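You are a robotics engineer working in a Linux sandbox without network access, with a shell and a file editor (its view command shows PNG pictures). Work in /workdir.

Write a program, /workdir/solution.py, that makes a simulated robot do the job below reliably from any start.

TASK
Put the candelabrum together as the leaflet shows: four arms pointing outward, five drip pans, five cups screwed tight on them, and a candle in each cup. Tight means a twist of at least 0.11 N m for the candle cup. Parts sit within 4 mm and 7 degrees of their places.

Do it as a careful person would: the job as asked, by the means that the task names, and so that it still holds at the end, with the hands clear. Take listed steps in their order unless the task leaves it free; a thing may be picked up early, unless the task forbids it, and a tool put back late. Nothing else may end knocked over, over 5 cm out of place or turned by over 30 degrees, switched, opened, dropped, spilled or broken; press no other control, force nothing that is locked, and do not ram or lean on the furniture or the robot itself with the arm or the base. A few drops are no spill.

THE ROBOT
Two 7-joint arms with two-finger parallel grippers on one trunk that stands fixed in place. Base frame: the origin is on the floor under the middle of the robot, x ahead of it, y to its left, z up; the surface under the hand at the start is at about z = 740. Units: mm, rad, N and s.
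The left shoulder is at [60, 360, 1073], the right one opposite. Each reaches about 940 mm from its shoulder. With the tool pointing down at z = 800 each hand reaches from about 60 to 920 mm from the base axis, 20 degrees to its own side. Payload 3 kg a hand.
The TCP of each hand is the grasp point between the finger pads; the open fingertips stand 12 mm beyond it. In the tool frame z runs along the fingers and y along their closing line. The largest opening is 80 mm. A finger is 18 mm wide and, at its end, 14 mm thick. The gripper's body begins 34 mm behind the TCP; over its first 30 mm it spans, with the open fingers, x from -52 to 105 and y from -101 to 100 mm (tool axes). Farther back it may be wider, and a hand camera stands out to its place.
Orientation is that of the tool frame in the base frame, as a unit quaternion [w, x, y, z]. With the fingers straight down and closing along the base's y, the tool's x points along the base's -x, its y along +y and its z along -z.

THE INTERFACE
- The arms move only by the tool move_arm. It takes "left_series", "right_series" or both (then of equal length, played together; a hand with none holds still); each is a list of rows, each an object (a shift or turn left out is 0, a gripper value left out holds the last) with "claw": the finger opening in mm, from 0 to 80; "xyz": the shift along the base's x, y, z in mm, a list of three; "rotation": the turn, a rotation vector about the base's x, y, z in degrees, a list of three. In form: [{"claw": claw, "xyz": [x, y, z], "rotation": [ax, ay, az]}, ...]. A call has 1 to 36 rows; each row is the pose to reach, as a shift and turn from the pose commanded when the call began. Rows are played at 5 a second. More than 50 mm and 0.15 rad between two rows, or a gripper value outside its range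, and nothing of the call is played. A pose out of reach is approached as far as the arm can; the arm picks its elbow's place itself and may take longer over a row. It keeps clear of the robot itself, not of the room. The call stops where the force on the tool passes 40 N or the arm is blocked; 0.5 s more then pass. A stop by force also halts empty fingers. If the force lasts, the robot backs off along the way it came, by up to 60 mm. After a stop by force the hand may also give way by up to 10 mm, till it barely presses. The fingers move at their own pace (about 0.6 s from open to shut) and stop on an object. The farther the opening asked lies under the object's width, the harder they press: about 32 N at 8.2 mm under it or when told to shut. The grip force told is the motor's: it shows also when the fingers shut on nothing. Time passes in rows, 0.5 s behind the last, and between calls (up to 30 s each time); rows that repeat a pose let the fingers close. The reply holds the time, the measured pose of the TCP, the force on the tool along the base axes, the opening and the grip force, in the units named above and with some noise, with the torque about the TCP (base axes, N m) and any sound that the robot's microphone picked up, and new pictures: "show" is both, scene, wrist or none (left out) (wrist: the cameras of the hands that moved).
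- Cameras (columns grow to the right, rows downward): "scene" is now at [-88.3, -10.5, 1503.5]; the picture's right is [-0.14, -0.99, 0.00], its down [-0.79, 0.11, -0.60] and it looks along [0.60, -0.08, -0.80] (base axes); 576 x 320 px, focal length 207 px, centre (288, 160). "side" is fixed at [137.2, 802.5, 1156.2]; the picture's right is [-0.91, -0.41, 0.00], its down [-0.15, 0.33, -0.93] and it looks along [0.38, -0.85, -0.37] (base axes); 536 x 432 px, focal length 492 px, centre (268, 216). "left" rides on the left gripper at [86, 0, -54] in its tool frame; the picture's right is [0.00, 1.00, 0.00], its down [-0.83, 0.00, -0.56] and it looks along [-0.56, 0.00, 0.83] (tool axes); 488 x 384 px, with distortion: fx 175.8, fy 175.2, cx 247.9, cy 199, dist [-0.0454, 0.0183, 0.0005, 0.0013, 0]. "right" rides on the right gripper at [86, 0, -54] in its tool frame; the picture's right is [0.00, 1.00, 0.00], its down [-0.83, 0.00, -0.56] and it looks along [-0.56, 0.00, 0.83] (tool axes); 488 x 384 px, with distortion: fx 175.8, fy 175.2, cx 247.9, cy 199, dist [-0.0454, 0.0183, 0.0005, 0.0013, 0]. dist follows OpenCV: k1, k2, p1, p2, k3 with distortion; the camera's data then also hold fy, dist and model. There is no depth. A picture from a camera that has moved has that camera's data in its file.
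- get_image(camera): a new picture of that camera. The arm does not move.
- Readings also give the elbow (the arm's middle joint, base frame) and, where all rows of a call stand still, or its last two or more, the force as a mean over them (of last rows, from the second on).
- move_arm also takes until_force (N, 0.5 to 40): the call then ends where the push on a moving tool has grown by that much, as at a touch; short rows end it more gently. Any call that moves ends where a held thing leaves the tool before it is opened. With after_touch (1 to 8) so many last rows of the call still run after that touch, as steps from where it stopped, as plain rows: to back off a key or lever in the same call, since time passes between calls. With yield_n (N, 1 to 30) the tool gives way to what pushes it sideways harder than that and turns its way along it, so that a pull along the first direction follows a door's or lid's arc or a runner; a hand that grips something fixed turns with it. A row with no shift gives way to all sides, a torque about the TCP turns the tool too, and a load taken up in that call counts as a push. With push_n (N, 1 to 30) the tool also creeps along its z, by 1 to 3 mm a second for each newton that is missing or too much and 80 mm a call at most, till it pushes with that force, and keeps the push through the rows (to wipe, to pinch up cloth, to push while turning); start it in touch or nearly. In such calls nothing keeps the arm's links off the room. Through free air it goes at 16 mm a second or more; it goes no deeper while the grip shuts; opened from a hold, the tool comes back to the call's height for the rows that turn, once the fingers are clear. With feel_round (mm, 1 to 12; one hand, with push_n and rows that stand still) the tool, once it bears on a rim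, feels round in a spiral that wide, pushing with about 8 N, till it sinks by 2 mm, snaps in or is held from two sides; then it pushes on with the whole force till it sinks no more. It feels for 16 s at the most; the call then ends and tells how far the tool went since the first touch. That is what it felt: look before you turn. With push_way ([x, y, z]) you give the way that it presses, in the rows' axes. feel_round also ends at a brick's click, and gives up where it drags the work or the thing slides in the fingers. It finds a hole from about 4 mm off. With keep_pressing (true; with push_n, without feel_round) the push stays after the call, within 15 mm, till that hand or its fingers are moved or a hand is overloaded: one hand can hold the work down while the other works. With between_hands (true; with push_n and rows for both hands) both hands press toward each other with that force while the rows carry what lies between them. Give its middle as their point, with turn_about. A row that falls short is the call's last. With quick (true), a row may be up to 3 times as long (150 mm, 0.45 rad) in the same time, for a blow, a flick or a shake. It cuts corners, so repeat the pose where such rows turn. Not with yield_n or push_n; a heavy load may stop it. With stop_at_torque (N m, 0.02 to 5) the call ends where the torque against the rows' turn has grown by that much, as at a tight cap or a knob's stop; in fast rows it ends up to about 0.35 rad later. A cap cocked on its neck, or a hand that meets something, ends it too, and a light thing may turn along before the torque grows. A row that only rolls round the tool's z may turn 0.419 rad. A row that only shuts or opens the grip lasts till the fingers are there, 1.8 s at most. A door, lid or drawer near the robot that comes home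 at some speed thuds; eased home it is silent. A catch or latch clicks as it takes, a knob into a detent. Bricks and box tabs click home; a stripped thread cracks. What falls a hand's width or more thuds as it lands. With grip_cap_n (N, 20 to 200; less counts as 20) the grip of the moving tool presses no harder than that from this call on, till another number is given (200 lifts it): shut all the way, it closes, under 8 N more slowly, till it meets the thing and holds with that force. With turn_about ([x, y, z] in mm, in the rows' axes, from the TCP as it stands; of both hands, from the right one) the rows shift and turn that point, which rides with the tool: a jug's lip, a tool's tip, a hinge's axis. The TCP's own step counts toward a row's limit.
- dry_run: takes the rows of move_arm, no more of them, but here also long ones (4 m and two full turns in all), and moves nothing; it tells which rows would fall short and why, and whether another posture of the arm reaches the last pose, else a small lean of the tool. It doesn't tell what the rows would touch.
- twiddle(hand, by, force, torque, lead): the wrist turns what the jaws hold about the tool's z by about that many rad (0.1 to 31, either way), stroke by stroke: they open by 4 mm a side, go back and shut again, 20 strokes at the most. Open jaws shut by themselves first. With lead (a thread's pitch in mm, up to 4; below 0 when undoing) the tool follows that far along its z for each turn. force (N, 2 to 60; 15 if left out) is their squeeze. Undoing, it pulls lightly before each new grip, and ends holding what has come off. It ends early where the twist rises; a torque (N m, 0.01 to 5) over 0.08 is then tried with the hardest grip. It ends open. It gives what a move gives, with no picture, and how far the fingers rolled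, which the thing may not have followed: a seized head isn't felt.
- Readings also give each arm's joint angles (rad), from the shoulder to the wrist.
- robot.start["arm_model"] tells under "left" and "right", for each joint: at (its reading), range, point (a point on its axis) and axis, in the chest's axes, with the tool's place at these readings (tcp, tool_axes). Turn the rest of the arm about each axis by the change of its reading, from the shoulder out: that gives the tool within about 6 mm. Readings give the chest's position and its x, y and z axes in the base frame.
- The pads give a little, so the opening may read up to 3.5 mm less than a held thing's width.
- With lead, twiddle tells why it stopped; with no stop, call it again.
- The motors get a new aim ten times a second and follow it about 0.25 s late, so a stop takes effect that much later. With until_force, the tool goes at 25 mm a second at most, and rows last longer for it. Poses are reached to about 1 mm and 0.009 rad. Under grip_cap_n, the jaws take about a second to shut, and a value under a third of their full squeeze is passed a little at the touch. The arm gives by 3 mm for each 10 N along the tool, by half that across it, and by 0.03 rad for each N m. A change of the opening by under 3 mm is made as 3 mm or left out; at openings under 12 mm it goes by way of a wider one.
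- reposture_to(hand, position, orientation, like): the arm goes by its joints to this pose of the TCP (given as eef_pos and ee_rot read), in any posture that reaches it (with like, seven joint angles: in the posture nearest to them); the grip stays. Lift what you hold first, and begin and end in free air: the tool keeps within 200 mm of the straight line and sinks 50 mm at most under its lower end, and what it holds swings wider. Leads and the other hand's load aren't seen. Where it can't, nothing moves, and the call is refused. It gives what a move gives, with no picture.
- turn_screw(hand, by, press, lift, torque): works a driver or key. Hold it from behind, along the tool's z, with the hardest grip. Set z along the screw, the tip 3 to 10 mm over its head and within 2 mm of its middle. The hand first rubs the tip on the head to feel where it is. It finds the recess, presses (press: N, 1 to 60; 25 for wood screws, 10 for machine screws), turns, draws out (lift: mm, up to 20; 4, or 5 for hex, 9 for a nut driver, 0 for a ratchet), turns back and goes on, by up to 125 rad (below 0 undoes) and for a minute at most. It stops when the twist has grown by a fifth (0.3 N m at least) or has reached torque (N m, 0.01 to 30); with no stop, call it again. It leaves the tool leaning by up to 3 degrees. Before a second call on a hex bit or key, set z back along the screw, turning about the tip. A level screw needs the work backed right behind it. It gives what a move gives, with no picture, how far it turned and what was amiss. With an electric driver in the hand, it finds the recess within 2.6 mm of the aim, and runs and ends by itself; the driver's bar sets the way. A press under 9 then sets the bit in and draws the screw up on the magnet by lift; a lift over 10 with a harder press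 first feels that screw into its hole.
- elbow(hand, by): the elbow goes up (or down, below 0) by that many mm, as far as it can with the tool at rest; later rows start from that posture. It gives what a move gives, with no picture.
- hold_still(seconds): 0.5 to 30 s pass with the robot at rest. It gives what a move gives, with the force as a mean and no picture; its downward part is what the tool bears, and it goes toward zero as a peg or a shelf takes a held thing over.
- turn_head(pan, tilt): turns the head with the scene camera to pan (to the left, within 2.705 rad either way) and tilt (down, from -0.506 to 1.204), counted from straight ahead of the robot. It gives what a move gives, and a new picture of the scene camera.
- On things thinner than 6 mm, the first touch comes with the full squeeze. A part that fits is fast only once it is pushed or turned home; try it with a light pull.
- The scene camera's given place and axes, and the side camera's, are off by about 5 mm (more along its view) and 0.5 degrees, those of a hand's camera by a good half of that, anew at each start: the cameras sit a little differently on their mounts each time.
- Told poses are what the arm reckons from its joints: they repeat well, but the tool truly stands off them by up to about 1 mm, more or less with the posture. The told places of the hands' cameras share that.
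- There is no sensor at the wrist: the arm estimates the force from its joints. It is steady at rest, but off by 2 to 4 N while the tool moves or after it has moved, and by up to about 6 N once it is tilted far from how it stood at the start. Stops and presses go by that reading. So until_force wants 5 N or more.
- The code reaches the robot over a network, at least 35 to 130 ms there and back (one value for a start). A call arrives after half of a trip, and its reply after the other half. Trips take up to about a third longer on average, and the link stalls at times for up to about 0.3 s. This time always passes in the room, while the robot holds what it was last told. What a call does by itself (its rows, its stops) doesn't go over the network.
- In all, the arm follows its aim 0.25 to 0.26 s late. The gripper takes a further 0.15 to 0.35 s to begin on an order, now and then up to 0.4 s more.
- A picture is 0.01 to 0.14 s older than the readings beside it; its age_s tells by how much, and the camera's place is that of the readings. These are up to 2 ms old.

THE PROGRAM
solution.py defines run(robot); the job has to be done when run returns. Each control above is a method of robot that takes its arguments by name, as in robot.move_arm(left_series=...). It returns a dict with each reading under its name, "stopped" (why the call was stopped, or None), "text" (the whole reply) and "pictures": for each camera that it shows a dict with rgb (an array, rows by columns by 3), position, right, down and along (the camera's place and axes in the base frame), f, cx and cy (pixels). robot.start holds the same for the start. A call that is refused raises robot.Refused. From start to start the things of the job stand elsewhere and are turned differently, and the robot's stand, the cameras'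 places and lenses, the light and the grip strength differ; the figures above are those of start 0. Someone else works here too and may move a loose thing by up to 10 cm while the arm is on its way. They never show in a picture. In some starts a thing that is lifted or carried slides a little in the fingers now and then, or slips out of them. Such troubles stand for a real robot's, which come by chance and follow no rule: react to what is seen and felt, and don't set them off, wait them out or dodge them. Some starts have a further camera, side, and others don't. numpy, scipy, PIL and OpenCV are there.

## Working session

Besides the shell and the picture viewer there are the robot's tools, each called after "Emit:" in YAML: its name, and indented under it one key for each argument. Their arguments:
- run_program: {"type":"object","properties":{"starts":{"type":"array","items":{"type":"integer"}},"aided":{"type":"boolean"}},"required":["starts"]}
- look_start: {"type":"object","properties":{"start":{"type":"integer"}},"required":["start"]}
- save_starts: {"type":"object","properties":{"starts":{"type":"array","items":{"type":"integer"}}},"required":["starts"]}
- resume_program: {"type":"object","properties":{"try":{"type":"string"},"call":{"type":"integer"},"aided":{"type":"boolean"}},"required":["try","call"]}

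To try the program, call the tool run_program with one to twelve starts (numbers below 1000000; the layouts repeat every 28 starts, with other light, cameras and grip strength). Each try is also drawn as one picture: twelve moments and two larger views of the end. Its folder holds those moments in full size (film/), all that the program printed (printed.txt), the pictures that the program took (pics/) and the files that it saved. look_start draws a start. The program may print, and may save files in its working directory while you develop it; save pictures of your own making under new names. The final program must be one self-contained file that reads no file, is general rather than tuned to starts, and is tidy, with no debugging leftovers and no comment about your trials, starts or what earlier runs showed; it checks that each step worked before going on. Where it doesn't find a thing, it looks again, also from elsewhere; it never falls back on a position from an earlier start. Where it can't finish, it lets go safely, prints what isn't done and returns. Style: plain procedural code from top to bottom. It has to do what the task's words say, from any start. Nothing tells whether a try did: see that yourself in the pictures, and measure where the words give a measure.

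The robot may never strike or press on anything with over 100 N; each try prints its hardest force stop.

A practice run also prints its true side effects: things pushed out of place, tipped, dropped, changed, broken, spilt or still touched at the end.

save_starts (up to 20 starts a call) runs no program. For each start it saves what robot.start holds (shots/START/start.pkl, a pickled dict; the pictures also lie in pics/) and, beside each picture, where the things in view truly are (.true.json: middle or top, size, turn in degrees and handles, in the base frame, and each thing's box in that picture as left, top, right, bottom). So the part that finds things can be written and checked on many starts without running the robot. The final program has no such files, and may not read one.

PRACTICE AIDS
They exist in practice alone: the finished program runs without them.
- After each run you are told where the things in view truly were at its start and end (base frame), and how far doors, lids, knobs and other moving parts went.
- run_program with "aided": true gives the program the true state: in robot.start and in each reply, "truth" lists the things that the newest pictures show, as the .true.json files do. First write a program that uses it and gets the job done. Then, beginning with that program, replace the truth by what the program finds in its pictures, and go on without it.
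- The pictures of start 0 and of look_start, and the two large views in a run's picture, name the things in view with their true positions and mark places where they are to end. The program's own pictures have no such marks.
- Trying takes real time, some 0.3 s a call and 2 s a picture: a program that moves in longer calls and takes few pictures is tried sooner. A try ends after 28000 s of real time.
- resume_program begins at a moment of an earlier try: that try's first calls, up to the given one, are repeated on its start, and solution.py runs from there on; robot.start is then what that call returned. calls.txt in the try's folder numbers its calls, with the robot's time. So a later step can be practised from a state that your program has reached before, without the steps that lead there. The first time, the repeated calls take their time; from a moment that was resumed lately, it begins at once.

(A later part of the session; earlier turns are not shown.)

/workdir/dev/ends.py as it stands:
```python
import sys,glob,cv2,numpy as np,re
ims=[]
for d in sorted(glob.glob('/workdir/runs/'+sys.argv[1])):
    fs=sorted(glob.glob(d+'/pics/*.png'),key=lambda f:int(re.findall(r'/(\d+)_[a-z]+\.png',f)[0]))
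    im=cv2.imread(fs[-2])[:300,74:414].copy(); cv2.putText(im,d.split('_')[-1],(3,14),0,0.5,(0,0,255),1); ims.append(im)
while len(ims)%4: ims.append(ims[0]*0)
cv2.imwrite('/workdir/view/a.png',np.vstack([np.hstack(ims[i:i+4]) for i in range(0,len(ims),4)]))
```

Emit:
run_program:
  starts: [124,125,126,127,128,129,130,131,132,133,134,135]

```text
start 124: the program ran to its end; ended at 1631 s after 507 calls; force stops 0; side effects: none; picture: runs/025_start124/film.png
truly, at the start (base frame, mm): candelabrum arm middle [304.0, 100.0, 761.0], turned 64.0 degrees; candelabrum arm middle [310.0, -112.0, 761.0], turned -96.0 degrees; candelabrum arm middle [668.0, 53.0, 761.0], turned -99.0 degrees; candelabrum arm middle [618.0, 182.0, 761.0], turned -153.0 degrees; drip pan middle [352.0, -9.0, 746.0], turned -75.0 degrees; short candle middle [397.0, -473.0, 790.0], turned -93.0 degrees; drip pan middle [456.0, 292.0, 746.0], turned -157.0 degrees; short candle middle [450.0, -475.0, 790.0], turned -93.0 degrees; drip pan middle [355.0, 243.0, 746.0], turned -93.0 degrees; short candle middle [503.0, -478.0, 790.0], turned -93.0 degrees; drip pan middle [610.0, -94.0, 746.0], turned 131.0 degrees; short candle middle [556.0, -480.0, 790.0], turned -93.0 degrees; drip pan middle [582.0, 106.0, 746.0], turned -91.0 degrees; short candle middle [609.0, -483.0, 790.0], turned -93.0 degrees; candle cup middle [477.0, -575.0, 756.0], turned 98.0 degrees; candle cup middle [380.0, -235.0, 756.0], turned -97.0 degrees
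truly, at the end (base frame, mm): candelabrum arm middle [447.0, -147.0, 824.0], turned -135.0 degrees; candelabrum arm middle [542.0, -148.0, 824.0], turned -45.0 degrees; candelabrum arm middle [543.0, -53.0, 824.0], turned 45.0 degrees; candelabrum arm middle [448.0, -52.0, 824.0], turned 135.0 degrees; drip pan middle [572.0, -177.0, 840.0], turned 76.0 degrees; short candle middle [573.0, -179.0, 896.0], turned 2.0 degrees; drip pan middle [418.0, -23.0, 840.0], turned -163.0 degrees; short candle middle [417.0, -21.0, 896.0], turned 1.0 degrees; drip pan middle [572.0, -22.0, 840.0], turned 151.0 degrees; short candle middle [574.0, -22.0, 896.0], turned -8.0 degrees; drip pan middle [418.0, -177.0, 840.0], turned 156.0 degrees; short candle middle [416.0, -178.0, 896.0], turned -28.0 degrees; drip pan middle [495.0, -100.0, 868.0], turned 74.0 degrees; short candle middle [494.0, -100.0, 924.0], turned -49.0 degrees; candle cup middle [495.0, -100.0, 880.0], turned 103.0 degrees; candle cup middle [573.0, -178.0, 853.0], turned -26.0 degrees
A step has to be done again: the pan isn't where it was.
The candelabrum is put together.

start 125: the program ran to its end; ended at 1997 s after 614 calls; force stops 0; side effects: none; picture: runs/025_start125/film.png
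truly, at the start (base frame, mm): candelabrum arm middle [550.0, 44.0, 761.0], turned -92.0 degrees; candelabrum arm middle [796.0, 154.0, 761.0], turned -132.0 degrees; candelabrum arm middle [517.0, -71.0, 761.0], turned -146.0 degrees; candelabrum arm middle [740.0, 379.0, 761.0], turned -111.0 degrees; drip pan middle [597.0, 423.0, 746.0], turned 140.0 degrees; short candle middle [546.0, -299.0, 790.0], turned -89.0 degrees; drip pan middle [909.0, 196.0, 746.0], turned -8.0 degrees; short candle middle [599.0, -298.0, 790.0], turned -89.0 degrees; drip pan middle [620.0, 335.0, 746.0], turned -44.0 degrees; short candle middle [652.0, -297.0, 790.0], turned -89.0 degrees; drip pan middle [737.0, -103.0, 746.0], turned -5.0 degrees; short candle middle [705.0, -296.0, 790.0], turned -89.0 degrees; drip pan middle [505.0, 382.0, 746.0], turned 40.0 degrees; short candle middle [758.0, -295.0, 790.0], turned -89.0 degrees; candle cup middle [655.0, -390.0, 756.0], turned 174.0 degrees; candle cup middle [517.0, -367.0, 756.0], turned -131.0 degrees
truly, at the end (base frame, mm): candelabrum arm middle [598.0, 48.0, 824.0], turned 135.0 degrees; candelabrum arm middle [693.0, -48.0, 824.0], turned -45.0 degrees; candelabrum arm middle [597.0, -47.0, 824.0], turned -135.0 degrees; candelabrum arm middle [693.0, 47.0, 824.0], turned 45.0 degrees; drip pan middle [645.0, 0.0, 868.0], turned 167.0 degrees; short candle middle [645.0, 0.0, 924.0], turned -63.0 degrees; drip pan middle [722.0, 77.0, 840.0], turned 13.0 degrees; short candle middle [723.0, 78.0, 896.0], turned 176.0 degrees; drip pan middle [568.0, -78.0, 840.0], turned -99.0 degrees; short candle middle [566.0, -78.0, 896.0], turned -23.0 degrees; drip pan middle [722.0, -78.0, 840.0], turned -4.0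 degrees; short candle middle [567.0, 79.0, 896.0], turned -12.0 degrees; drip pan middle [568.0, 77.0, 840.0], turned 35.0 degrees; short candle middle [723.0, -78.0, 896.0], turned -33.0 degrees; candle cup middle [645.0, 0.0, 880.0], turned 158.0 degrees; candle cup middle [567.0, 78.0, 853.0], turned -55.0 degrees
A step has to be done again: the arm isn't in the fingers.
A step has to be done again: stopped in row 3 (left hand): the held thing left the tool; the commanded pose is now the measured one.
A step has to be done again: the pan isn't in the fingers.
A step has to be done again: the pan isn't in the fingers.
The candelabrum is put together.

start 126: the program ran to its end; ended at 1526 s after 486 calls; force stops 0; side effects: none; picture: runs/025_start126/film.png
truly, at the start (base frame, mm): candelabrum arm middle [729.0, 11.0, 761.0], turned -94.0 degrees; candelabrum arm middle [660.0, 50.0, 761.0], turned -104.0 degrees; candelabrum arm middle [571.0, -197.0, 761.0], turned -106.0 degrees; candelabrum arm middle [555.0, 287.0, 761.0], turned -19.0 degrees; drip pan middle [444.0, 355.0, 746.0], turned -100.0 degrees; short candle middle [514.0, -324.0, 790.0], turned -92.0 degrees; drip pan middle [587.0, 372.0, 746.0], turned 71.0 degrees; short candle middle [567.0, -326.0, 790.0], turned -92.0 degrees; drip pan middle [732.0, 130.0, 746.0], turned 158.0 degrees; short candle middle [620.0, -328.0, 790.0], turned -92.0 degrees; drip pan middle [719.0, 298.0, 746.0], turned -127.0 degrees; short candle middle [673.0, -330.0, 790.0], turned -92.0 degrees; drip pan middle [647.0, 210.0, 746.0], turned -18.0 degrees; short candle middle [726.0, -332.0, 790.0], turned -92.0 degrees; candle cup middle [432.0, -362.0, 756.0], turned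 -7.0 degrees; candle cup middle [489.0, 50.0, 756.0], turned 65.0 degrees
truly, at the end (base frame, mm): candelabrum arm middle [497.0, -98.0, 824.0], turned -135.0 degrees; candelabrum arm middle [498.0, -2.0, 824.0], turned 135.0 degrees; candelabrum arm middle [592.0, -98.0, 824.0], turned -45.0 degrees; candelabrum arm middle [593.0, -3.0, 824.0], turned 45.0 degrees; drip pan middle [468.0, 27.0, 840.0], turned -105.0 degrees; short candle middle [624.0, 28.0, 896.0], turned -27.0 degrees; drip pan middle [545.0, -51.0, 868.0], turned 35.0 degrees; short candle middle [467.0, 28.0, 896.0], turned -17.0 degrees; drip pan middle [622.0, -128.0, 840.0], turned 114.0 degrees; short candle middle [623.0, -129.0, 896.0], turned -37.0 degrees; drip pan middle [622.0, 27.0, 840.0], turned -80.0 degrees; short candle middle [466.0, -129.0, 896.0], turned -27.0 degrees; drip pan middle [467.0, -127.0, 840.0], turned -170.0 degrees; short candle middle [546.0, -51.0, 924.0], turned -67.0 degrees; candle cup middle [545.0, -50.0, 880.0], turned 39.0 degrees; candle cup middle [623.0, -128.0, 853.0], turned 42.0 degrees
The candelabrum is put together.

start 127: the program ran to its end; ended at 1633 s after 518 calls; force stops 0; side effects: none; picture: runs/025_start127/film.png
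truly, at the start (base frame, mm): candelabrum arm middle [676.0, -89.0, 761.0], turned -12.0 degrees; candelabrum arm middle [501.0, 165.0, 761.0], turned -64.0 degrees; candelabrum arm middle [670.0, -335.0, 761.0], turned -12.0 degrees; candelabrum arm middle [748.0, -210.0, 761.0], turned 55.0 degrees; drip pan middle [411.0, 164.0, 746.0], turned -37.0 degrees; short candle middle [521.0, -562.0, 790.0], turned -82.0 degrees; drip pan middle [453.0, -194.0, 746.0], turned 168.0 degrees; short candle middle [574.0, -554.0, 790.0], turned -82.0 degrees; drip pan middle [832.0, 80.0, 746.0], turned 78.0 degrees; short candle middle [626.0, -547.0, 790.0], turned -82.0 degrees; drip pan middle [736.0, 15.0, 746.0], turned 32.0 degrees; short candle middle [679.0, -540.0, 790.0], turned -82.0 degrees; drip pan middle [462.0, -121.0, 746.0], turned -2.0 degrees; short candle middle [731.0, -532.0, 790.0], turned -82.0 degrees; candle cup middle [492.0, -293.0, 756.0], turned 40.0 degrees; candle cup middle [785.0, -448.0, 756.0], turned -171.0 degrees
truly, at the end (base frame, mm): candelabrum arm middle [548.0, -152.0, 824.0], turned 135.0 degrees; candelabrum arm middle [643.0, -248.0, 824.0], turned -45.0 degrees; candelabrum arm middle [547.0, -248.0, 824.0], turned -135.0 degrees; candelabrum arm middle [643.0, -153.0, 824.0], turned 45.0 degrees; drip pan middle [518.0, -123.0, 840.0], turned -142.0 degrees; short candle middle [595.0, -200.0, 924.0], turned -37.0 degrees; drip pan middle [518.0, -277.0, 840.0], turned 32.0 degrees; short candle middle [673.0, -122.0, 896.0], turned -16.0 degrees; drip pan middle [672.0, -123.0, 840.0], turned 25.0 degrees; short candle middle [517.0, -122.0, 896.0], turned -47.0 degrees; drip pan middle [596.0, -200.0, 868.0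], turned -63.0 degrees; short candle middle [673.0, -279.0, 896.0], turned -67.0 degrees; drip pan middle [673.0, -277.0, 840.0], turned -107.0 degrees; short candle middle [516.0, -279.0, 896.0], turned -57.0 degrees; candle cup middle [595.0, -200.0, 880.0], turned 124.0 degrees; candle cup middle [517.0, -122.0, 853.0], turned -93.0 degrees
A step has to be done again: the cup isn't in the fingers.
The candelabrum is put together.

start 128: the program ran to its end; ended at 1493 s after 461 calls; force stops 0; side effects: none; picture: runs/025_start128/film.png
truly, at the start (base frame, mm): candelabrum arm middle [621.0, 34.0, 761.0], turned 179.0 degrees; candelabrum arm middle [525.0, 158.0, 769.0], turned 77.0 degrees; candelabrum arm middle [718.0, -245.0, 761.0], turned -53.0 degrees; candelabrum arm middle [388.0, 216.0, 761.0], turned -104.0 degrees; drip pan middle [429.0, 328.0, 746.0], turned 80.0 degrees; short candle middle [422.0, -453.0, 790.0], turned -67.0 degrees; drip pan middle [771.0, 51.0, 746.0], turned -167.0 degrees; short candle middle [470.0, -432.0, 790.0], turned -67.0 degrees; drip pan middle [645.0, 346.0, 746.0], turned 175.0 degrees; short candle middle [519.0, -411.0, 790.0], turned -67.0 degrees; drip pan middle [811.0, 281.0, 746.0], turned -11.0 degrees; short candle middle [567.0, -390.0, 790.0], turned -67.0 degrees; drip pan middle [437.0, -19.0, 746.0], turned -8.0 degrees; short candle middle [616.0, -368.0, 790.0], turned -67.0 degrees; candle cup middle [405.0, -117.0, 756.0], turned -36.0 degrees; candle cup middle [405.0, -279.0, 756.0], turned 35.0 degrees
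truly, at the end (base frame, mm): candelabrum arm middle [547.0, -148.0, 824.0], turned -135.0 degrees; candelabrum arm middle [547.0, -53.0, 824.0], turned 135.0 degrees; candelabrum arm middle [643.0, -53.0, 824.0], turned 45.0 degrees; candelabrum arm middle [642.0, -148.0, 824.0], turned -45.0 degrees; drip pan middle [672.0, -23.0, 840.0], turned -15.0 degrees; short candle middle [595.0, -100.0, 924.0], turned -22.0 degrees; drip pan middle [517.0, -177.0, 840.0], turned 158.0 degrees; short candle middle [674.0, -22.0, 896.0], turned -1.0 degrees; drip pan middle [517.0, -23.0, 840.0], turned 131.0 degrees; short candle middle [516.0, -179.0, 896.0], turned -41.0 degrees; drip pan middle [595.0, -100.0, 868.0], turned -26.0 degrees; short candle middle [674.0, -179.0, 896.0], turned -51.0 degrees; drip pan middle [672.0, -178.0, 840.0], turned -134.0 degrees; short candle middle [517.0, -22.0, 896.0], turned -32.0 degrees; candle cup middle [595.0, -100.0, 880.0], turned 30.0 degrees; candle cup middle [672.0, -178.0, 853.0], turned -10.0 degrees
The candelabrum is put together.

start 129: the program ran to its end; ended at 1666 s after 535 calls; force stops 0; side effects: none; picture: runs/025_start129/film.png
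truly, at the start (base frame, mm): candelabrum arm middle [702.0, 162.0, 761.0], turned 58.0 degrees; candelabrum arm middle [405.0, 60.0, 761.0], turned -179.0 degrees; candelabrum arm middle [471.0, 236.0, 766.0], turned -82.0 degrees; candelabrum arm middle [557.0, 281.0, 761.0], turned -1.0 degrees; drip pan middle [445.0, 412.0, 746.0], turned 25.0 degrees; short candle middle [445.0, -480.0, 790.0], turned -63.0 degrees; drip pan middle [682.0, 344.0, 746.0], turned 28.0 degrees; short candle middle [492.0, -456.0, 790.0], turned -63.0 degrees; drip pan middle [791.0, 238.0, 746.0], turned -4.0 degrees; short candle middle [539.0, -432.0, 790.0], turned -63.0 degrees; drip pan middle [718.0, -9.0, 746.0], turned -107.0 degrees; short candle middle [586.0, -407.0, 790.0], turned -63.0 degrees; drip pan middle [467.0, -13.0, 746.0], turned 2.0 degrees; short candle middle [634.0, -383.0, 790.0], turned -63.0 degrees; candle cup middle [517.0, -185.0, 756.0], turned -83.0 degrees; candle cup middle [709.0, -77.0, 756.0], turned -37.0 degrees
truly, at the end (base frame, mm): candelabrum arm middle [643.0, -3.0, 824.0], turned 45.0 degrees; candelabrum arm middle [643.0, -98.0, 824.0], turned -45.0 degrees; candelabrum arm middle [547.0, -97.0, 824.0], turned -135.0 degrees; candelabrum arm middle [548.0, -2.0, 824.0], turned 135.0 degrees; drip pan middle [596.0, -50.0, 868.0], turned -8.0 degrees; short candle middle [595.0, -50.0, 924.0], turned -18.0 degrees; drip pan middle [518.0, 28.0, 840.0], turned 22.0 degrees; short candle middle [674.0, 28.0, 896.0], turned 2.0 degrees; drip pan middle [673.0, 27.0, 840.0], turned 0.0 degrees; short candle middle [674.0, -129.0, 896.0], turned -48.0 degrees; drip pan middle [672.0, -128.0, 840.0], turned -32.0 degrees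; short candle middle [517.0, 29.0, 896.0], turned -27.0 degrees; drip pan middle [518.0, -127.0, 840.0], turned -134.0 degrees; short candle middle [516.0, -128.0, 896.0], turned -37.0 degrees; candle cup middle [595.0, -50.0, 880.0], turned -60.0 degrees; candle cup middle [517.0, -127.0, 853.0], turned -95.0 degrees
A step has to be done again: the arm isn't in the fingers.
The candelabrum is put together.

start 130: the program ran to its end; ended at 1657 s after 521 calls; force stops 0; side effects: none; picture: runs/025_start130/film.png
truly, at the start (base frame, mm): candelabrum arm middle [476.0, -232.0, 761.0], turned 105.0 degrees; candelabrum arm middle [420.0, -24.0, 761.0], turned -171.0 degrees; candelabrum arm middle [772.0, 82.0, 761.0], turned -59.0 degrees; candelabrum arm middle [744.0, 243.0, 761.0], turned 0.0 degrees; drip pan middle [422.0, 199.0, 746.0], turned -128.0 degrees; short candle middle [512.0, -501.0, 790.0], turned -91.0 degrees; drip pan middle [677.0, 310.0, 746.0], turned 67.0 degrees; short candle middle [565.0, -502.0, 790.0], turned -91.0 degrees; drip pan middle [546.0, 215.0, 746.0], turned -47.0 degrees; short candle middle [618.0, -503.0, 790.0], turned -91.0 degrees; drip pan middle [676.0, 26.0, 746.0], turned 77.0 degrees; short candle middle [671.0, -504.0, 790.0], turned -91.0 degrees; drip pan middle [449.0, -90.0, 746.0], turned 72.0 degrees; short candle middle [724.0, -505.0, 790.0], turned -91.0 degrees; candle cup middle [521.0, -380.0, 756.0], turned -123.0 degrees; candle cup middle [667.0, -46.0, 756.0], turned 29.0 degrees
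truly, at the end (base frame, mm): candelabrum arm middle [642.0, -103.0, 824.0], turned 45.0 degrees; candelabrum arm middle [642.0, -198.0, 824.0], turned -45.0 degrees; candelabrum arm middle [547.0, -198.0, 824.0], turned -135.0 degrees; candelabrum arm middle [547.0, -102.0, 824.0], turned 135.0 degrees; drip pan middle [596.0, -150.0, 868.0], turned 137.0 degrees; short candle middle [517.0, -71.0, 896.0], turned -16.0 degrees; drip pan middle [518.0, -72.0, 840.0], turned 78.0 degrees; short candle middle [673.0, -229.0, 896.0], turned -37.0 degrees; drip pan middle [672.0, -73.0, 840.0], turned -142.0 degrees; short candle middle [516.0, -228.0, 896.0], turned -27.0 degrees; drip pan middle [671.0, -228.0, 840.0], turned -49.0 degrees; short candle middle [673.0, -72.0, 896.0], turned -27.0 degrees; drip pan middle [518.0, -227.0, 840.0], turned -22.0 degrees; short candle middle [595.0, -150.0, 924.0], turned -47.0 degrees; candle cup middle [595.0, -150.0, 880.0], turned -115.0 degrees; candle cup middle [517.0, -72.0, 853.0], turned 86.0 degrees
The candelabrum is put together.

start 131: the program ran to its end; ended at 1524 s after 479 calls; force stops 0; side effects: none; picture: runs/025_start131/film.png
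truly, at the start (base frame, mm): candelabrum arm middle [384.0, -6.0, 761.0], turned -176.0 degrees; candelabrum arm middle [700.0, -73.0, 761.0], turned -44.0 degrees; candelabrum arm middle [614.0, 125.0, 766.0], turned 113.0 degrees; candelabrum arm middle [414.0, -178.0, 761.0], turned 98.0 degrees; drip pan middle [381.0, 285.0, 746.0], turned 11.0 degrees; short candle middle [387.0, -497.0, 790.0], turned -101.0 degrees; drip pan middle [508.0, 6.0, 746.0], turned -85.0 degrees; short candle middle [439.0, -507.0, 790.0], turned -101.0 degrees; drip pan middle [507.0, 262.0, 746.0], turned 175.0 degrees; short candle middle [491.0, -518.0, 790.0], turned -101.0 degrees; drip pan middle [582.0, 252.0, 746.0], turned 101.0 degrees; short candle middle [543.0, -528.0, 790.0], turned -101.0 degrees; drip pan middle [637.0, 374.0, 746.0], turned 137.0 degrees; short candle middle [595.0, -538.0, 790.0], turned -101.0 degrees; candle cup middle [388.0, -75.0, 756.0], turned 166.0 degrees; candle cup middle [682.0, -163.0, 756.0], turned -103.0 degrees
truly, at the end (base frame, mm): candelabrum arm middle [592.0, -148.0, 824.0], turned -45.0 degrees; candelabrum arm middle [497.0, -148.0, 824.0], turned -135.0 degrees; candelabrum arm middle [593.0, -53.0, 824.0], turned 45.0 degrees; candelabrum arm middle [498.0, -52.0, 824.0], turned 135.0 degrees; drip pan middle [623.0, -23.0, 840.0], turned -84.0 degrees; short candle middle [466.0, -21.0, 896.0], turned 12.0 degrees; drip pan middle [622.0, -177.0, 840.0], turned 148.0 degrees; short candle middle [466.0, -178.0, 896.0], turned -38.0 degrees; drip pan middle [545.0, -101.0, 868.0], turned -161.0 degrees; short candle middle [623.0, -179.0, 896.0], turned -27.0 degrees; drip pan middle [468.0, -177.0, 840.0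], turned 4.0 degrees; short candle middle [623.0, -22.0, 896.0], turned -18.0 degrees; drip pan middle [468.0, -23.0, 840.0], turned 110.0 degrees; short candle middle [546.0, -100.0, 924.0], turned -55.0 degrees; candle cup middle [545.0, -100.0, 880.0], turned -128.0 degrees; candle cup middle [467.0, -22.0, 853.0], turned -28.0 degrees
The candelabrum is put together.

start 132: the program ran to its end; ended at 1504 s after 468 calls; force stops 0; side effects: none; picture: runs/025_start132/film.png
truly, at the start (base frame, mm): candelabrum arm middle [409.0, -241.0, 761.0], turned 88.0 degrees; candelabrum arm middle [649.0, -31.0, 761.0], turned -157.0 degrees; candelabrum arm middle [454.0, -121.0, 761.0], turned 158.0 degrees; candelabrum arm middle [744.0, -107.0, 761.0], turned -91.0 degrees; drip pan middle [491.0, 310.0, 746.0], turned -87.0 degrees; short candle middle [467.0, -475.0, 790.0], turned -79.0 degrees; drip pan middle [485.0, 238.0, 746.0], turned 166.0 degrees; short candle middle [519.0, -465.0, 790.0], turned -79.0 degrees; drip pan middle [593.0, 211.0, 746.0], turned -24.0 degrees; short candle middle [571.0, -455.0, 790.0], turned -79.0 degrees; drip pan middle [794.0, 232.0, 746.0], turned 177.0 degrees; short candle middle [623.0, -445.0, 790.0], turned -79.0 degrees; drip pan middle [683.0, 64.0, 746.0], turned -60.0 degrees; short candle middle [675.0, -435.0, 790.0], turned -79.0 degrees; candle cup middle [753.0, -233.0, 756.0], turned -164.0 degrees; candle cup middle [463.0, -613.0, 756.0], turned -80.0 degrees
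truly, at the end (base frame, mm): candelabrum arm middle [643.0, -103.0, 824.0], turned 45.0 degrees; candelabrum arm middle [547.0, -198.0, 824.0], turned -135.0 degrees; candelabrum arm middle [548.0, -102.0, 824.0], turned 135.0 degrees; candelabrum arm middle [643.0, -198.0, 824.0], turned -45.0 degrees; drip pan middle [518.0, -73.0, 840.0], turned -52.0 degrees; short candle middle [595.0, -151.0, 924.0], turned -34.0 degrees; drip pan middle [672.0, -72.0, 840.0], turned 71.0 degrees; short candle middle [673.0, -228.0, 896.0], turned -24.0 degrees; drip pan middle [518.0, -227.0, 840.0], turned -121.0 degrees; short candle middle [517.0, -71.0, 896.0], turned -24.0 degrees; drip pan middle [596.0, -150.0, 868.0], turned 138.0 degrees; short candle middle [516.0, -228.0, 896.0], turned -54.0 degrees; drip pan middle [673.0, -228.0, 840.0], turned 154.0 degrees; short candle middle [673.0, -72.0, 896.0], turned -34.0 degrees; candle cup middle [595.0, -150.0, 880.0], turned -118.0 degrees; candle cup middle [673.0, -72.0, 853.0], turned -94.0 degrees
The candelabrum is put together.

start 133: the program ran to its end; ended at 1553 s after 472 calls; force stops 0; side effects: none; picture: runs/025_start133/film.png
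truly, at the start (base frame, mm): candelabrum arm middle [681.0, -135.0, 761.0], turned 3.0 degrees; candelabrum arm middle [689.0, -208.0, 761.0], turned 8.0 degrees; candelabrum arm middle [644.0, -48.0, 761.0], turned 72.0 degrees; candelabrum arm middle [724.0, 162.0, 761.0], turned -5.0 degrees; drip pan middle [365.0, -105.0, 746.0], turned 133.0 degrees; short candle middle [379.0, -577.0, 790.0], turned -100.0 degrees; drip pan middle [515.0, 131.0, 746.0], turned 163.0 degrees; short candle middle [431.0, -586.0, 790.0], turned -100.0 degrees; drip pan middle [563.0, 231.0, 746.0], turned -81.0 degrees; short candle middle [484.0, -595.0, 790.0], turned -100.0 degrees; drip pan middle [725.0, 2.0, 746.0], turned -97.0 degrees; short candle middle [536.0, -604.0, 790.0], turned -100.0 degrees; drip pan middle [400.0, -246.0, 746.0], turned -74.0 degrees; short candle middle [588.0, -613.0, 790.0], turned -100.0 degrees; candle cup middle [409.0, -393.0, 756.0], turned 49.0 degrees; candle cup middle [486.0, -374.0, 756.0], turned 100.0 degrees
truly, at the end (base frame, mm): candelabrum arm middle [497.0, -248.0, 824.0], turned -135.0 degrees; candelabrum arm middle [592.0, -248.0, 824.0], turned -45.0 degrees; candelabrum arm middle [593.0, -153.0, 824.0], turned 45.0 degrees; candelabrum arm middle [498.0, -153.0, 824.0], turned 135.0 degrees; drip pan middle [545.0, -200.0, 868.0], turned 58.0 degrees; short candle middle [624.0, -122.0, 896.0], turned -15.0 degrees; drip pan middle [623.0, -123.0, 840.0], turned 49.0 degrees; short candle middle [467.0, -122.0, 896.0], turned -26.0 degrees; drip pan middle [467.0, -123.0, 840.0], turned 155.0 degrees; short candle middle [623.0, -279.0, 896.0], turned -46.0 degrees; drip pan middle [468.0, -277.0, 840.0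], turned 127.0 degrees; short candle middle [467.0, -278.0, 896.0], turned -36.0 degrees; drip pan middle [622.0, -277.0, 840.0], turned 62.0 degrees; short candle middle [545.0, -200.0, 924.0], turned -55.0 degrees; candle cup middle [545.0, -200.0, 880.0], turned 70.0 degrees; candle cup middle [468.0, -122.0, 853.0], turned 117.0 degrees
The candelabrum is put together.

start 134: the program ran to its end; ended at 1576 s after 492 calls; force stops 0; side effects: none; picture: runs/025_start134/film.png
truly, at the start (base frame, mm): candelabrum arm middle [349.0, 75.0, 761.0], turned 102.0 degrees; candelabrum arm middle [436.0, 312.0, 761.0], turned 10.0 degrees; candelabrum arm middle [427.0, -119.0, 761.0], turned -97.0 degrees; candelabrum arm middle [479.0, -324.0, 761.0], turned -135.0 degrees; drip pan middle [693.0, 22.0, 746.0], turned -87.0 degrees; short candle middle [442.0, -472.0, 790.0], turned -87.0 degrees; drip pan middle [725.0, 179.0, 746.0], turned -63.0 degrees; short candle middle [495.0, -469.0, 790.0], turned -87.0 degrees; drip pan middle [698.0, -116.0, 746.0], turned 30.0 degrees; short candle middle [548.0, -467.0, 790.0], turned -87.0 degrees; drip pan middle [670.0, 287.0, 746.0], turned 27.0 degrees; short candle middle [600.0, -464.0, 790.0], turned -87.0 degrees; drip pan middle [640.0, 171.0, 746.0], turned -102.0 degrees; short candle middle [653.0, -462.0, 790.0], turned -87.0 degrees; candle cup middle [372.0, -319.0, 756.0], turned -127.0 degrees; candle cup middle [569.0, -651.0, 756.0], turned -52.0 degrees
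truly, at the end (base frame, mm): candelabrum arm middle [593.0, -103.0, 824.0], turned 45.0 degrees; candelabrum arm middle [498.0, -102.0, 824.0], turned 135.0 degrees; candelabrum arm middle [592.0, -198.0, 824.0], turned -45.0 degrees; candelabrum arm middle [497.0, -198.0, 824.0], turned -135.0 degrees; drip pan middle [622.0, -227.0, 840.0], turned 67.0 degrees; short candle middle [545.0, -151.0, 924.0], turned -43.0 degrees; drip pan middle [623.0, -73.0, 840.0], turned -79.0 degrees; short candle middle [467.0, -228.0, 896.0], turned -42.0 degrees; drip pan middle [467.0, -227.0, 840.0], turned 53.0 degrees; short candle middle [624.0, -72.0, 896.0], turned -3.0 degrees; drip pan middle [468.0, -73.0, 840.0], turned 43.0 degrees; short candle middle [623.0, -229.0, 896.0], turned -13.0 degrees; drip pan middle [545.0, -150.0, 868.0], turned 102.0 degrees; short candle middle [467.0, -72.0, 896.0], turned 7.0 degrees; candle cup middle [545.0, -150.0, 880.0], turned -84.0 degrees; candle cup middle [623.0, -228.0, 853.0], turned 39.0 degrees
A step has to be done again: the cup's stud can't be reached with this grip.
The candelabrum is put together.

start 135: the program ran to its end; ended at 1506 s after 451 calls; force stops 0; side effects: none; picture: runs/025_start135/film.png
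truly, at the start (base frame, mm): candelabrum arm middle [761.0, 111.0, 761.0], turned 143.0 degrees; candelabrum arm middle [430.0, 41.0, 761.0], turned -87.0 degrees; candelabrum arm middle [602.0, 11.0, 769.0], turned 90.0 degrees; candelabrum arm middle [782.0, -189.0, 761.0], turned 13.0 degrees; drip pan middle [538.0, 183.0, 746.0], turned 61.0 degrees; short candle middle [529.0, -663.0, 790.0], turned -68.0 degrees; drip pan middle [772.0, 247.0, 746.0], turned -96.0 degrees; short candle middle [579.0, -644.0, 790.0], turned -68.0 degrees; drip pan middle [833.0, -27.0, 746.0], turned -29.0 degrees; short candle middle [628.0, -624.0, 790.0], turned -68.0 degrees; drip pan middle [617.0, 273.0, 746.0], turned 164.0 degrees; short candle middle [677.0, -604.0, 790.0], turned -68.0 degrees; drip pan middle [727.0, -49.0, 746.0], turned 60.0 degrees; short candle middle [726.0, -584.0, 790.0], turned -68.0 degrees; candle cup middle [464.0, -161.0, 756.0], turned -164.0 degrees; candle cup middle [445.0, -102.0, 756.0], turned 174.0 degrees
truly, at the end (base frame, mm): candelabrum arm middle [597.0, -152.0, 824.0], turned 135.0 degrees; candelabrum arm middle [692.0, -248.0, 824.0], turned -45.0 degrees; candelabrum arm middle [693.0, -152.0, 824.0], turned 45.0 degrees; candelabrum arm middle [597.0, -248.0, 824.0], turned -135.0 degrees; drip pan middle [722.0, -123.0, 840.0], turned -33.0 degrees; short candle middle [644.0, -200.0, 924.0], turned -22.0 degrees; drip pan middle [645.0, -199.0, 868.0], turned 168.0 degrees; short candle middle [566.0, -278.0, 896.0], turned -23.0 degrees; drip pan middle [567.0, -277.0, 840.0], turned -3.0 degrees; short candle middle [723.0, -278.0, 896.0], turned -14.0 degrees; drip pan middle [568.0, -122.0, 840.0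], turned 37.0 degrees; short candle middle [567.0, -122.0, 896.0], turned -13.0 degrees; drip pan middle [722.0, -277.0, 840.0], turned -63.0 degrees; short candle middle [723.0, -122.0, 896.0], turned -3.0 degrees; candle cup middle [645.0, -200.0, 880.0], turned -168.0 degrees; candle cup middle [567.0, -278.0, 853.0], turned 99.0 degrees
The candelabrum is put together.
```

```bash
cd /workdir && cmp solution.py dev/final_025.py && echo same && python3 dev/ends.py '025_*' && ls -la view/a.png && for d in runs/025_*; do echo "== $d"; cat $d/printed.txt | tail -12; done
```

```text
same
-rw-r--r-- 1 agent agent 1617875 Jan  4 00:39 view/a.png
== runs/025_start124
A step has to be done again: the pan isn't where it was.
The candelabrum is put together.
== runs/025_start125
A step has to be done again: the arm isn't in the fingers.
A step has to be done again: stopped in row 3 (left hand): the held thing left the tool; the commanded pose is now the measured one.
A step has to be done again: the pan isn't in the fingers.
A step has to be done again: the pan isn't in the fingers.
The candelabrum is put together.
== runs/025_start126
The candelabrum is put together.
== runs/025_start127
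A step has to be done again: the cup isn't in the fingers.
The candelabrum is put together.
== runs/025_start128
The candelabrum is put together.
== runs/025_start129
A step has to be done again: the arm isn't in the fingers.
The candelabrum is put together.
== runs/025_start130
The candelabrum is put together.
== runs/025_start131
The candelabrum is put together.
== runs/025_start132
The candelabrum is put together.
== runs/025_start133
The candelabrum is put together.
== runs/025_start134
A step has to be done again: the cup's stud can't be reached with this grip.
The candelabrum is put together.
== runs/025_start135
The candelabrum is put together.
```

```bash
cd /workdir && grep -nE "open\(|pickle|np\.load|imread|imwrite|truth|\.save\(|start [0-9]|DEBUG|TODO" solution.py; head -40 solution.py; python3 -m py_compile solution.py && echo compiled
```

```text
"""Puts the candelabrum together: four arms, five drip pans, five cups, five candles.

The hand cameras find the parts by their colours and measure them by fitting their shapes to the edges in the pictures.
Each part is looked at before it is taken, in the fingers, and in its place, and is set in by touch. After each kind of
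part, and after any mishap, the whole candelabrum is looked over, and the work goes on from what is seen.

Lengths are in mm and angles in degrees. A pose is a 4 x 4 matrix in the base frame.
A thing is a dict with its kind and its pose; `job` holds all that is known so far.
"""
from contextlib import suppress
from itertools import product

import cv2
import numpy as np
from scipy.spatial import cKDTree
from scipy.spatial.transform import Rotation

TABLE = 740.0
UP = np.array([0.0, 0.0, 1.0])
HANDS = ("left", "right")
SIDE = {"left": 1, "right": -1}


# ---------------------------------------------------------------- poses

def turn(x=0.0, y=0.0, z=0.0):
    """The pose that turns by this rotation vector."""
    pose = np.eye(4)
    pose[:3, :3] = cv2.Rodrigues(np.radians([x, y, z], dtype=float))[0]
    return pose


def shift(x=0.0, y=0.0, z=0.0):
    pose = np.eye(4)
    pose[:3, 3] = x, y, z
    return pose


def inverse(pose):
    return np.linalg.inv(pose)
compiled
```

View /workdir/view/a.png

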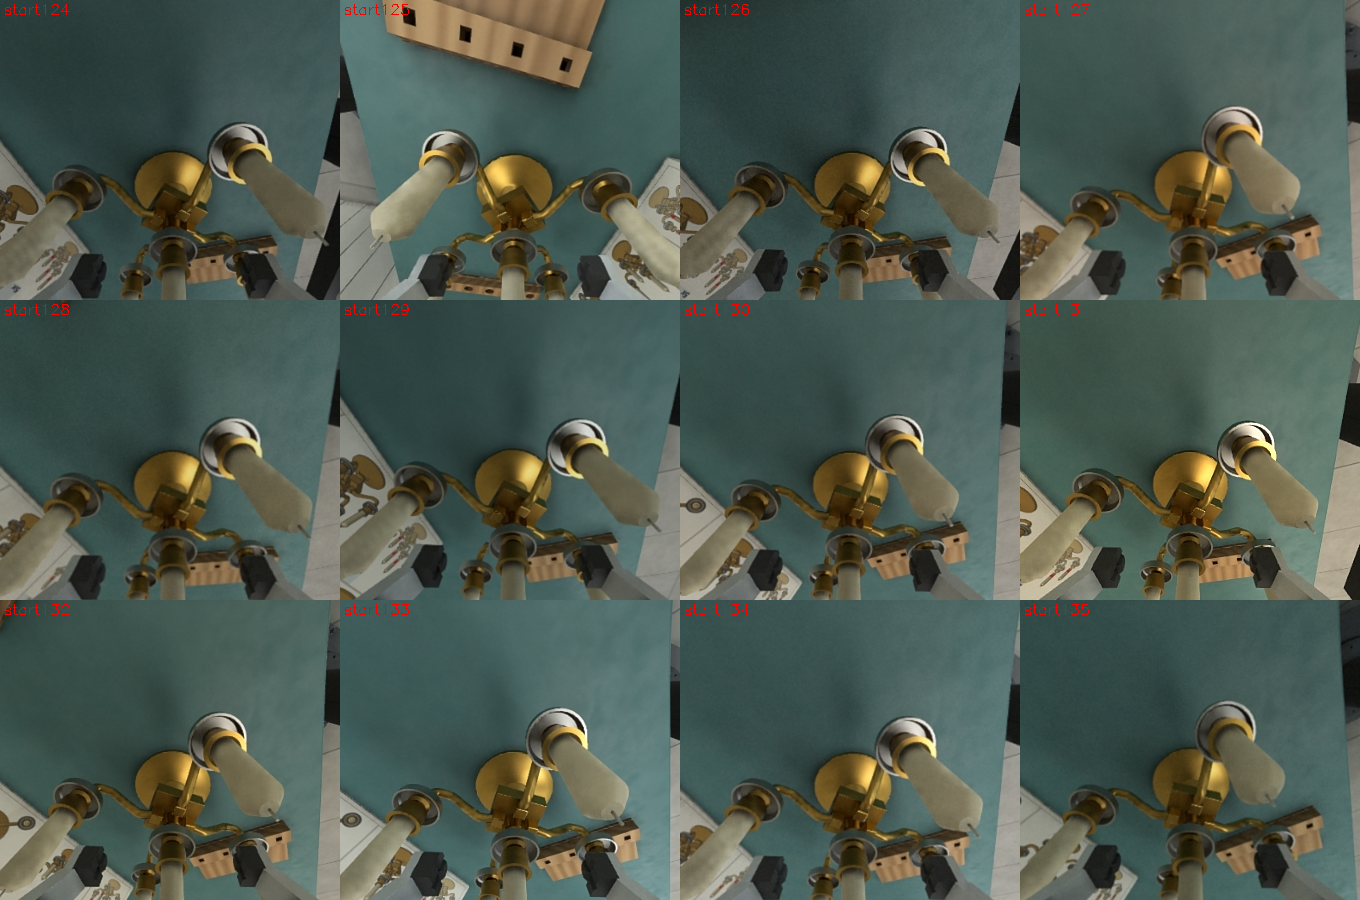

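View /workdir/runs/025_start125/film.png

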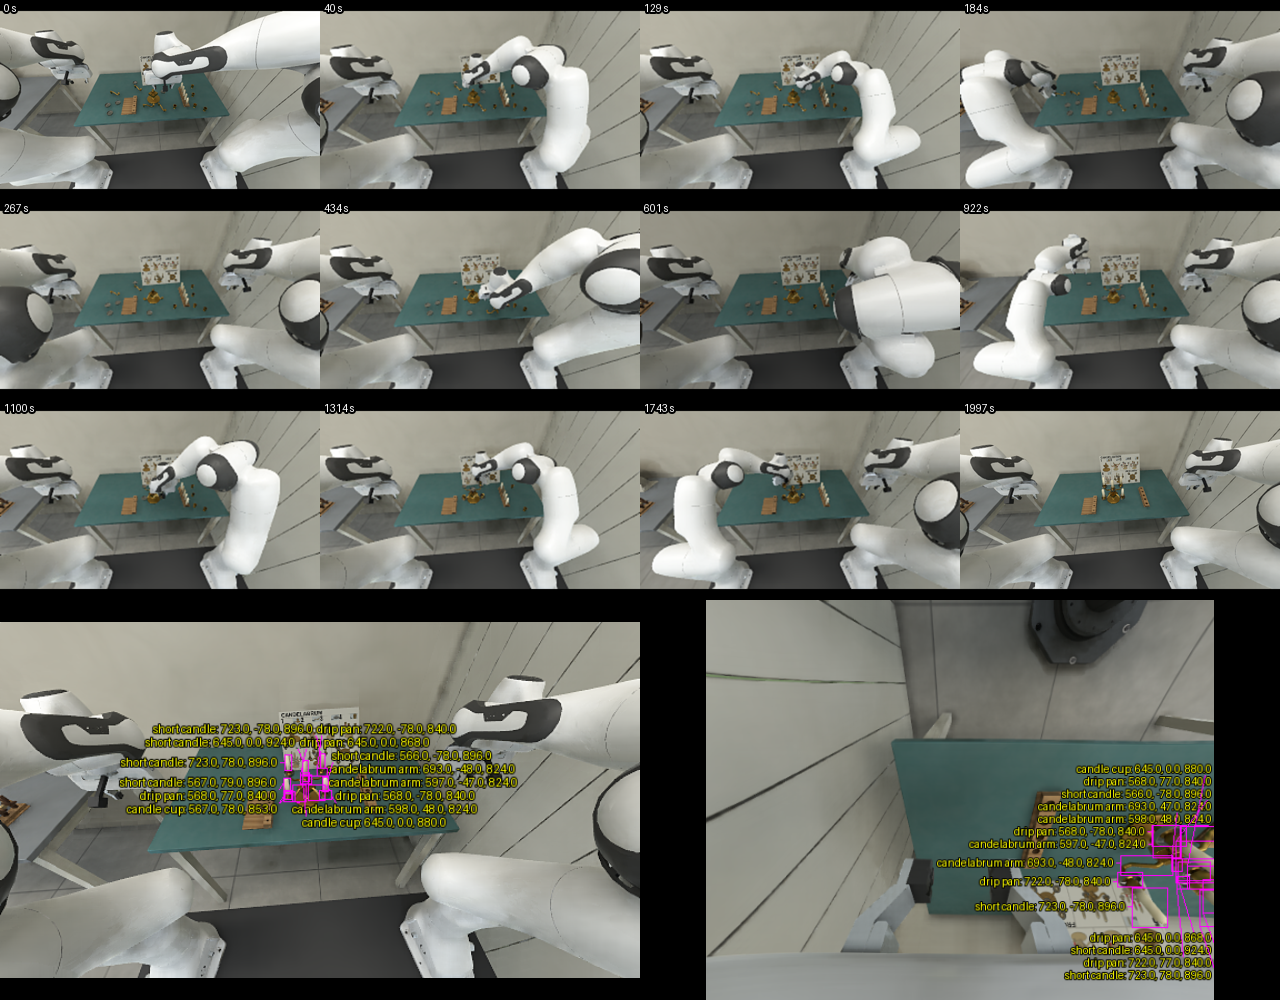

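```bash
cd /workdir/runs/025_start125 && ls && wc -l calls.txt && head -5 calls.txt | cut -c1-260 && grep -n -iE "left the tool|thud|held thing" calls.txt | cut -c1-300; n=$(grep -n -iE "left the tool" calls.txt | head -1 | cut -d: -f1); [ -n "$n" ] && sed -n "$((n-6)),$((n+30))p" calls.txt | cut -c1-240
```

```text
calls.txt
film
film.png
pics
printed.txt
solution.py
614 calls.txt
1 3.3 s move_arm
2 6.8 s move_arm
3 9.0 s move_arm
4 11.9 s move_arm
5 14.2 s move_arm
```

```bash
cd /workdir && grep -n -B12 -A28 "has to be done again" solution.py; grep -n -B10 -A3 "isn't in the fingers" solution.py; for d in runs/025_*; do echo "$d thuds: $(grep -ci thud $d/calls.txt) left-tool: $(grep -ci 'left the tool' $d/calls.txt)"; done
```

```text
1663-    mishap, upset, best, idle = "the job didn't get ahead", False, 0, 0
1664-    while idle < 60:
1665-        done = sum("place" in thing for thing in job["things"]) + len(job["tight"])
1666-        best, idle = max(best, done), 0 if done > best else idle + 1
1667-        job["whim"] = min(idle // 9, 4)
1668-        try:
1669-            if upset:
1670-                recover(job)
1671-            upset = False
1672-            if not next_step(job):
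1673-                return None
1674-        except (RuntimeError, ValueError, job["robot"].Refused) as trouble:
1675:            print(f"A step has to be done again: {trouble}.")
1676-            mishap, upset, job["reviewed"] = str(trouble), True, "nothing"
1677-    return mishap
1678-
1679-
1680-def clear_hands(job):
1681-    """Puts down what is still held and takes both hands away. Returns whether that worked."""
1682-    for _ in range(3):
1683-        with suppress(RuntimeError, job["robot"].Refused):
1684-            recover(job)
1685-            for hand in HANDS:
1686-                park(job, hand)
1687-            return True
1688-    return False
1689-
1690-
1691-def run(robot):
1692-    """Does the job, and tells what is left of it."""
1693-    chest = np.array(robot.start["chest position"])
1694-    job = {"robot": robot, "aim": {}, "things": [], "wood": np.zeros((0, 3)), "load": None, "tight": set(),
1695-           "shoulder": {hand: chest + robot.start["arm_model"][hand]["point"][0] for hand in HANDS},
1696-           "cameras": {hand: {"error": np.eye(4)} for hand in HANDS}, "last seen": [], "scans": 0,
1697-           "surveyed": False, "reviewed": ORDER[0], "random": np.random.default_rng(0), "whim": 0, "fumbles": []}
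1698-    for hand in HANDS:
1699-        note_reply(job, hand, robot.start)
1700-    mishap = work(job)
1701-    if not clear_hands(job):
1702-        print("The hands couldn't be cleared.")
1703-    if mishap:
674-    while way:
675-        start = job["aim"][hand]
676-        count = next((i for i, pose in enumerate(way[:36]) if length(turn_between(start, pose)) > 165), 36)
677-        part, way = way[:count], way[count:]
678-        series = [row if claw is None else {**row, "claw": float(claw)} for row in rows(start, part)]
679-        reply = job["robot"].move_arm(**{hand + "_series": series}, show="none" if way else show, **options)
680-        note_reply(job, hand, reply, part[-1])
681-        if carries(job, hand) and finger_gap(job, hand) < 4:
682-            job["last seen"].append((job["aim"][hand] if reply["stopped"] else start)[:3, 3])
683-            kind, job["load"] = job["load"]["thing"]["kind"], None
684:            raise RuntimeError(f"the {kind} isn't in the fingers")
685-        if reply["stopped"]:
686-            return reply["stopped"]
687-        short = length((job["aim"][hand] - part[-1])[:3, 3]) + length(turn_between(job["aim"][hand], part[-1]))
runs/025_start124 thuds: 0 left-tool: 0
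runs/025_start125 thuds: 0 left-tool: 0
runs/025_start126 thuds: 0 left-tool: 0
runs/025_start127 thuds: 0 left-tool: 0
runs/025_start128 thuds: 0 left-tool: 0
runs/025_start129 thuds: 0 left-tool: 0
runs/025_start130 thuds: 0 left-tool: 0
runs/025_start131 thuds: 0 left-tool: 0
runs/025_start132 thuds: 0 left-tool: 0
runs/025_start133 thuds: 0 left-tool: 0
runs/025_start134 thuds: 0 left-tool: 0
runs/025_start135 thuds: 0 left-tool: 0
```

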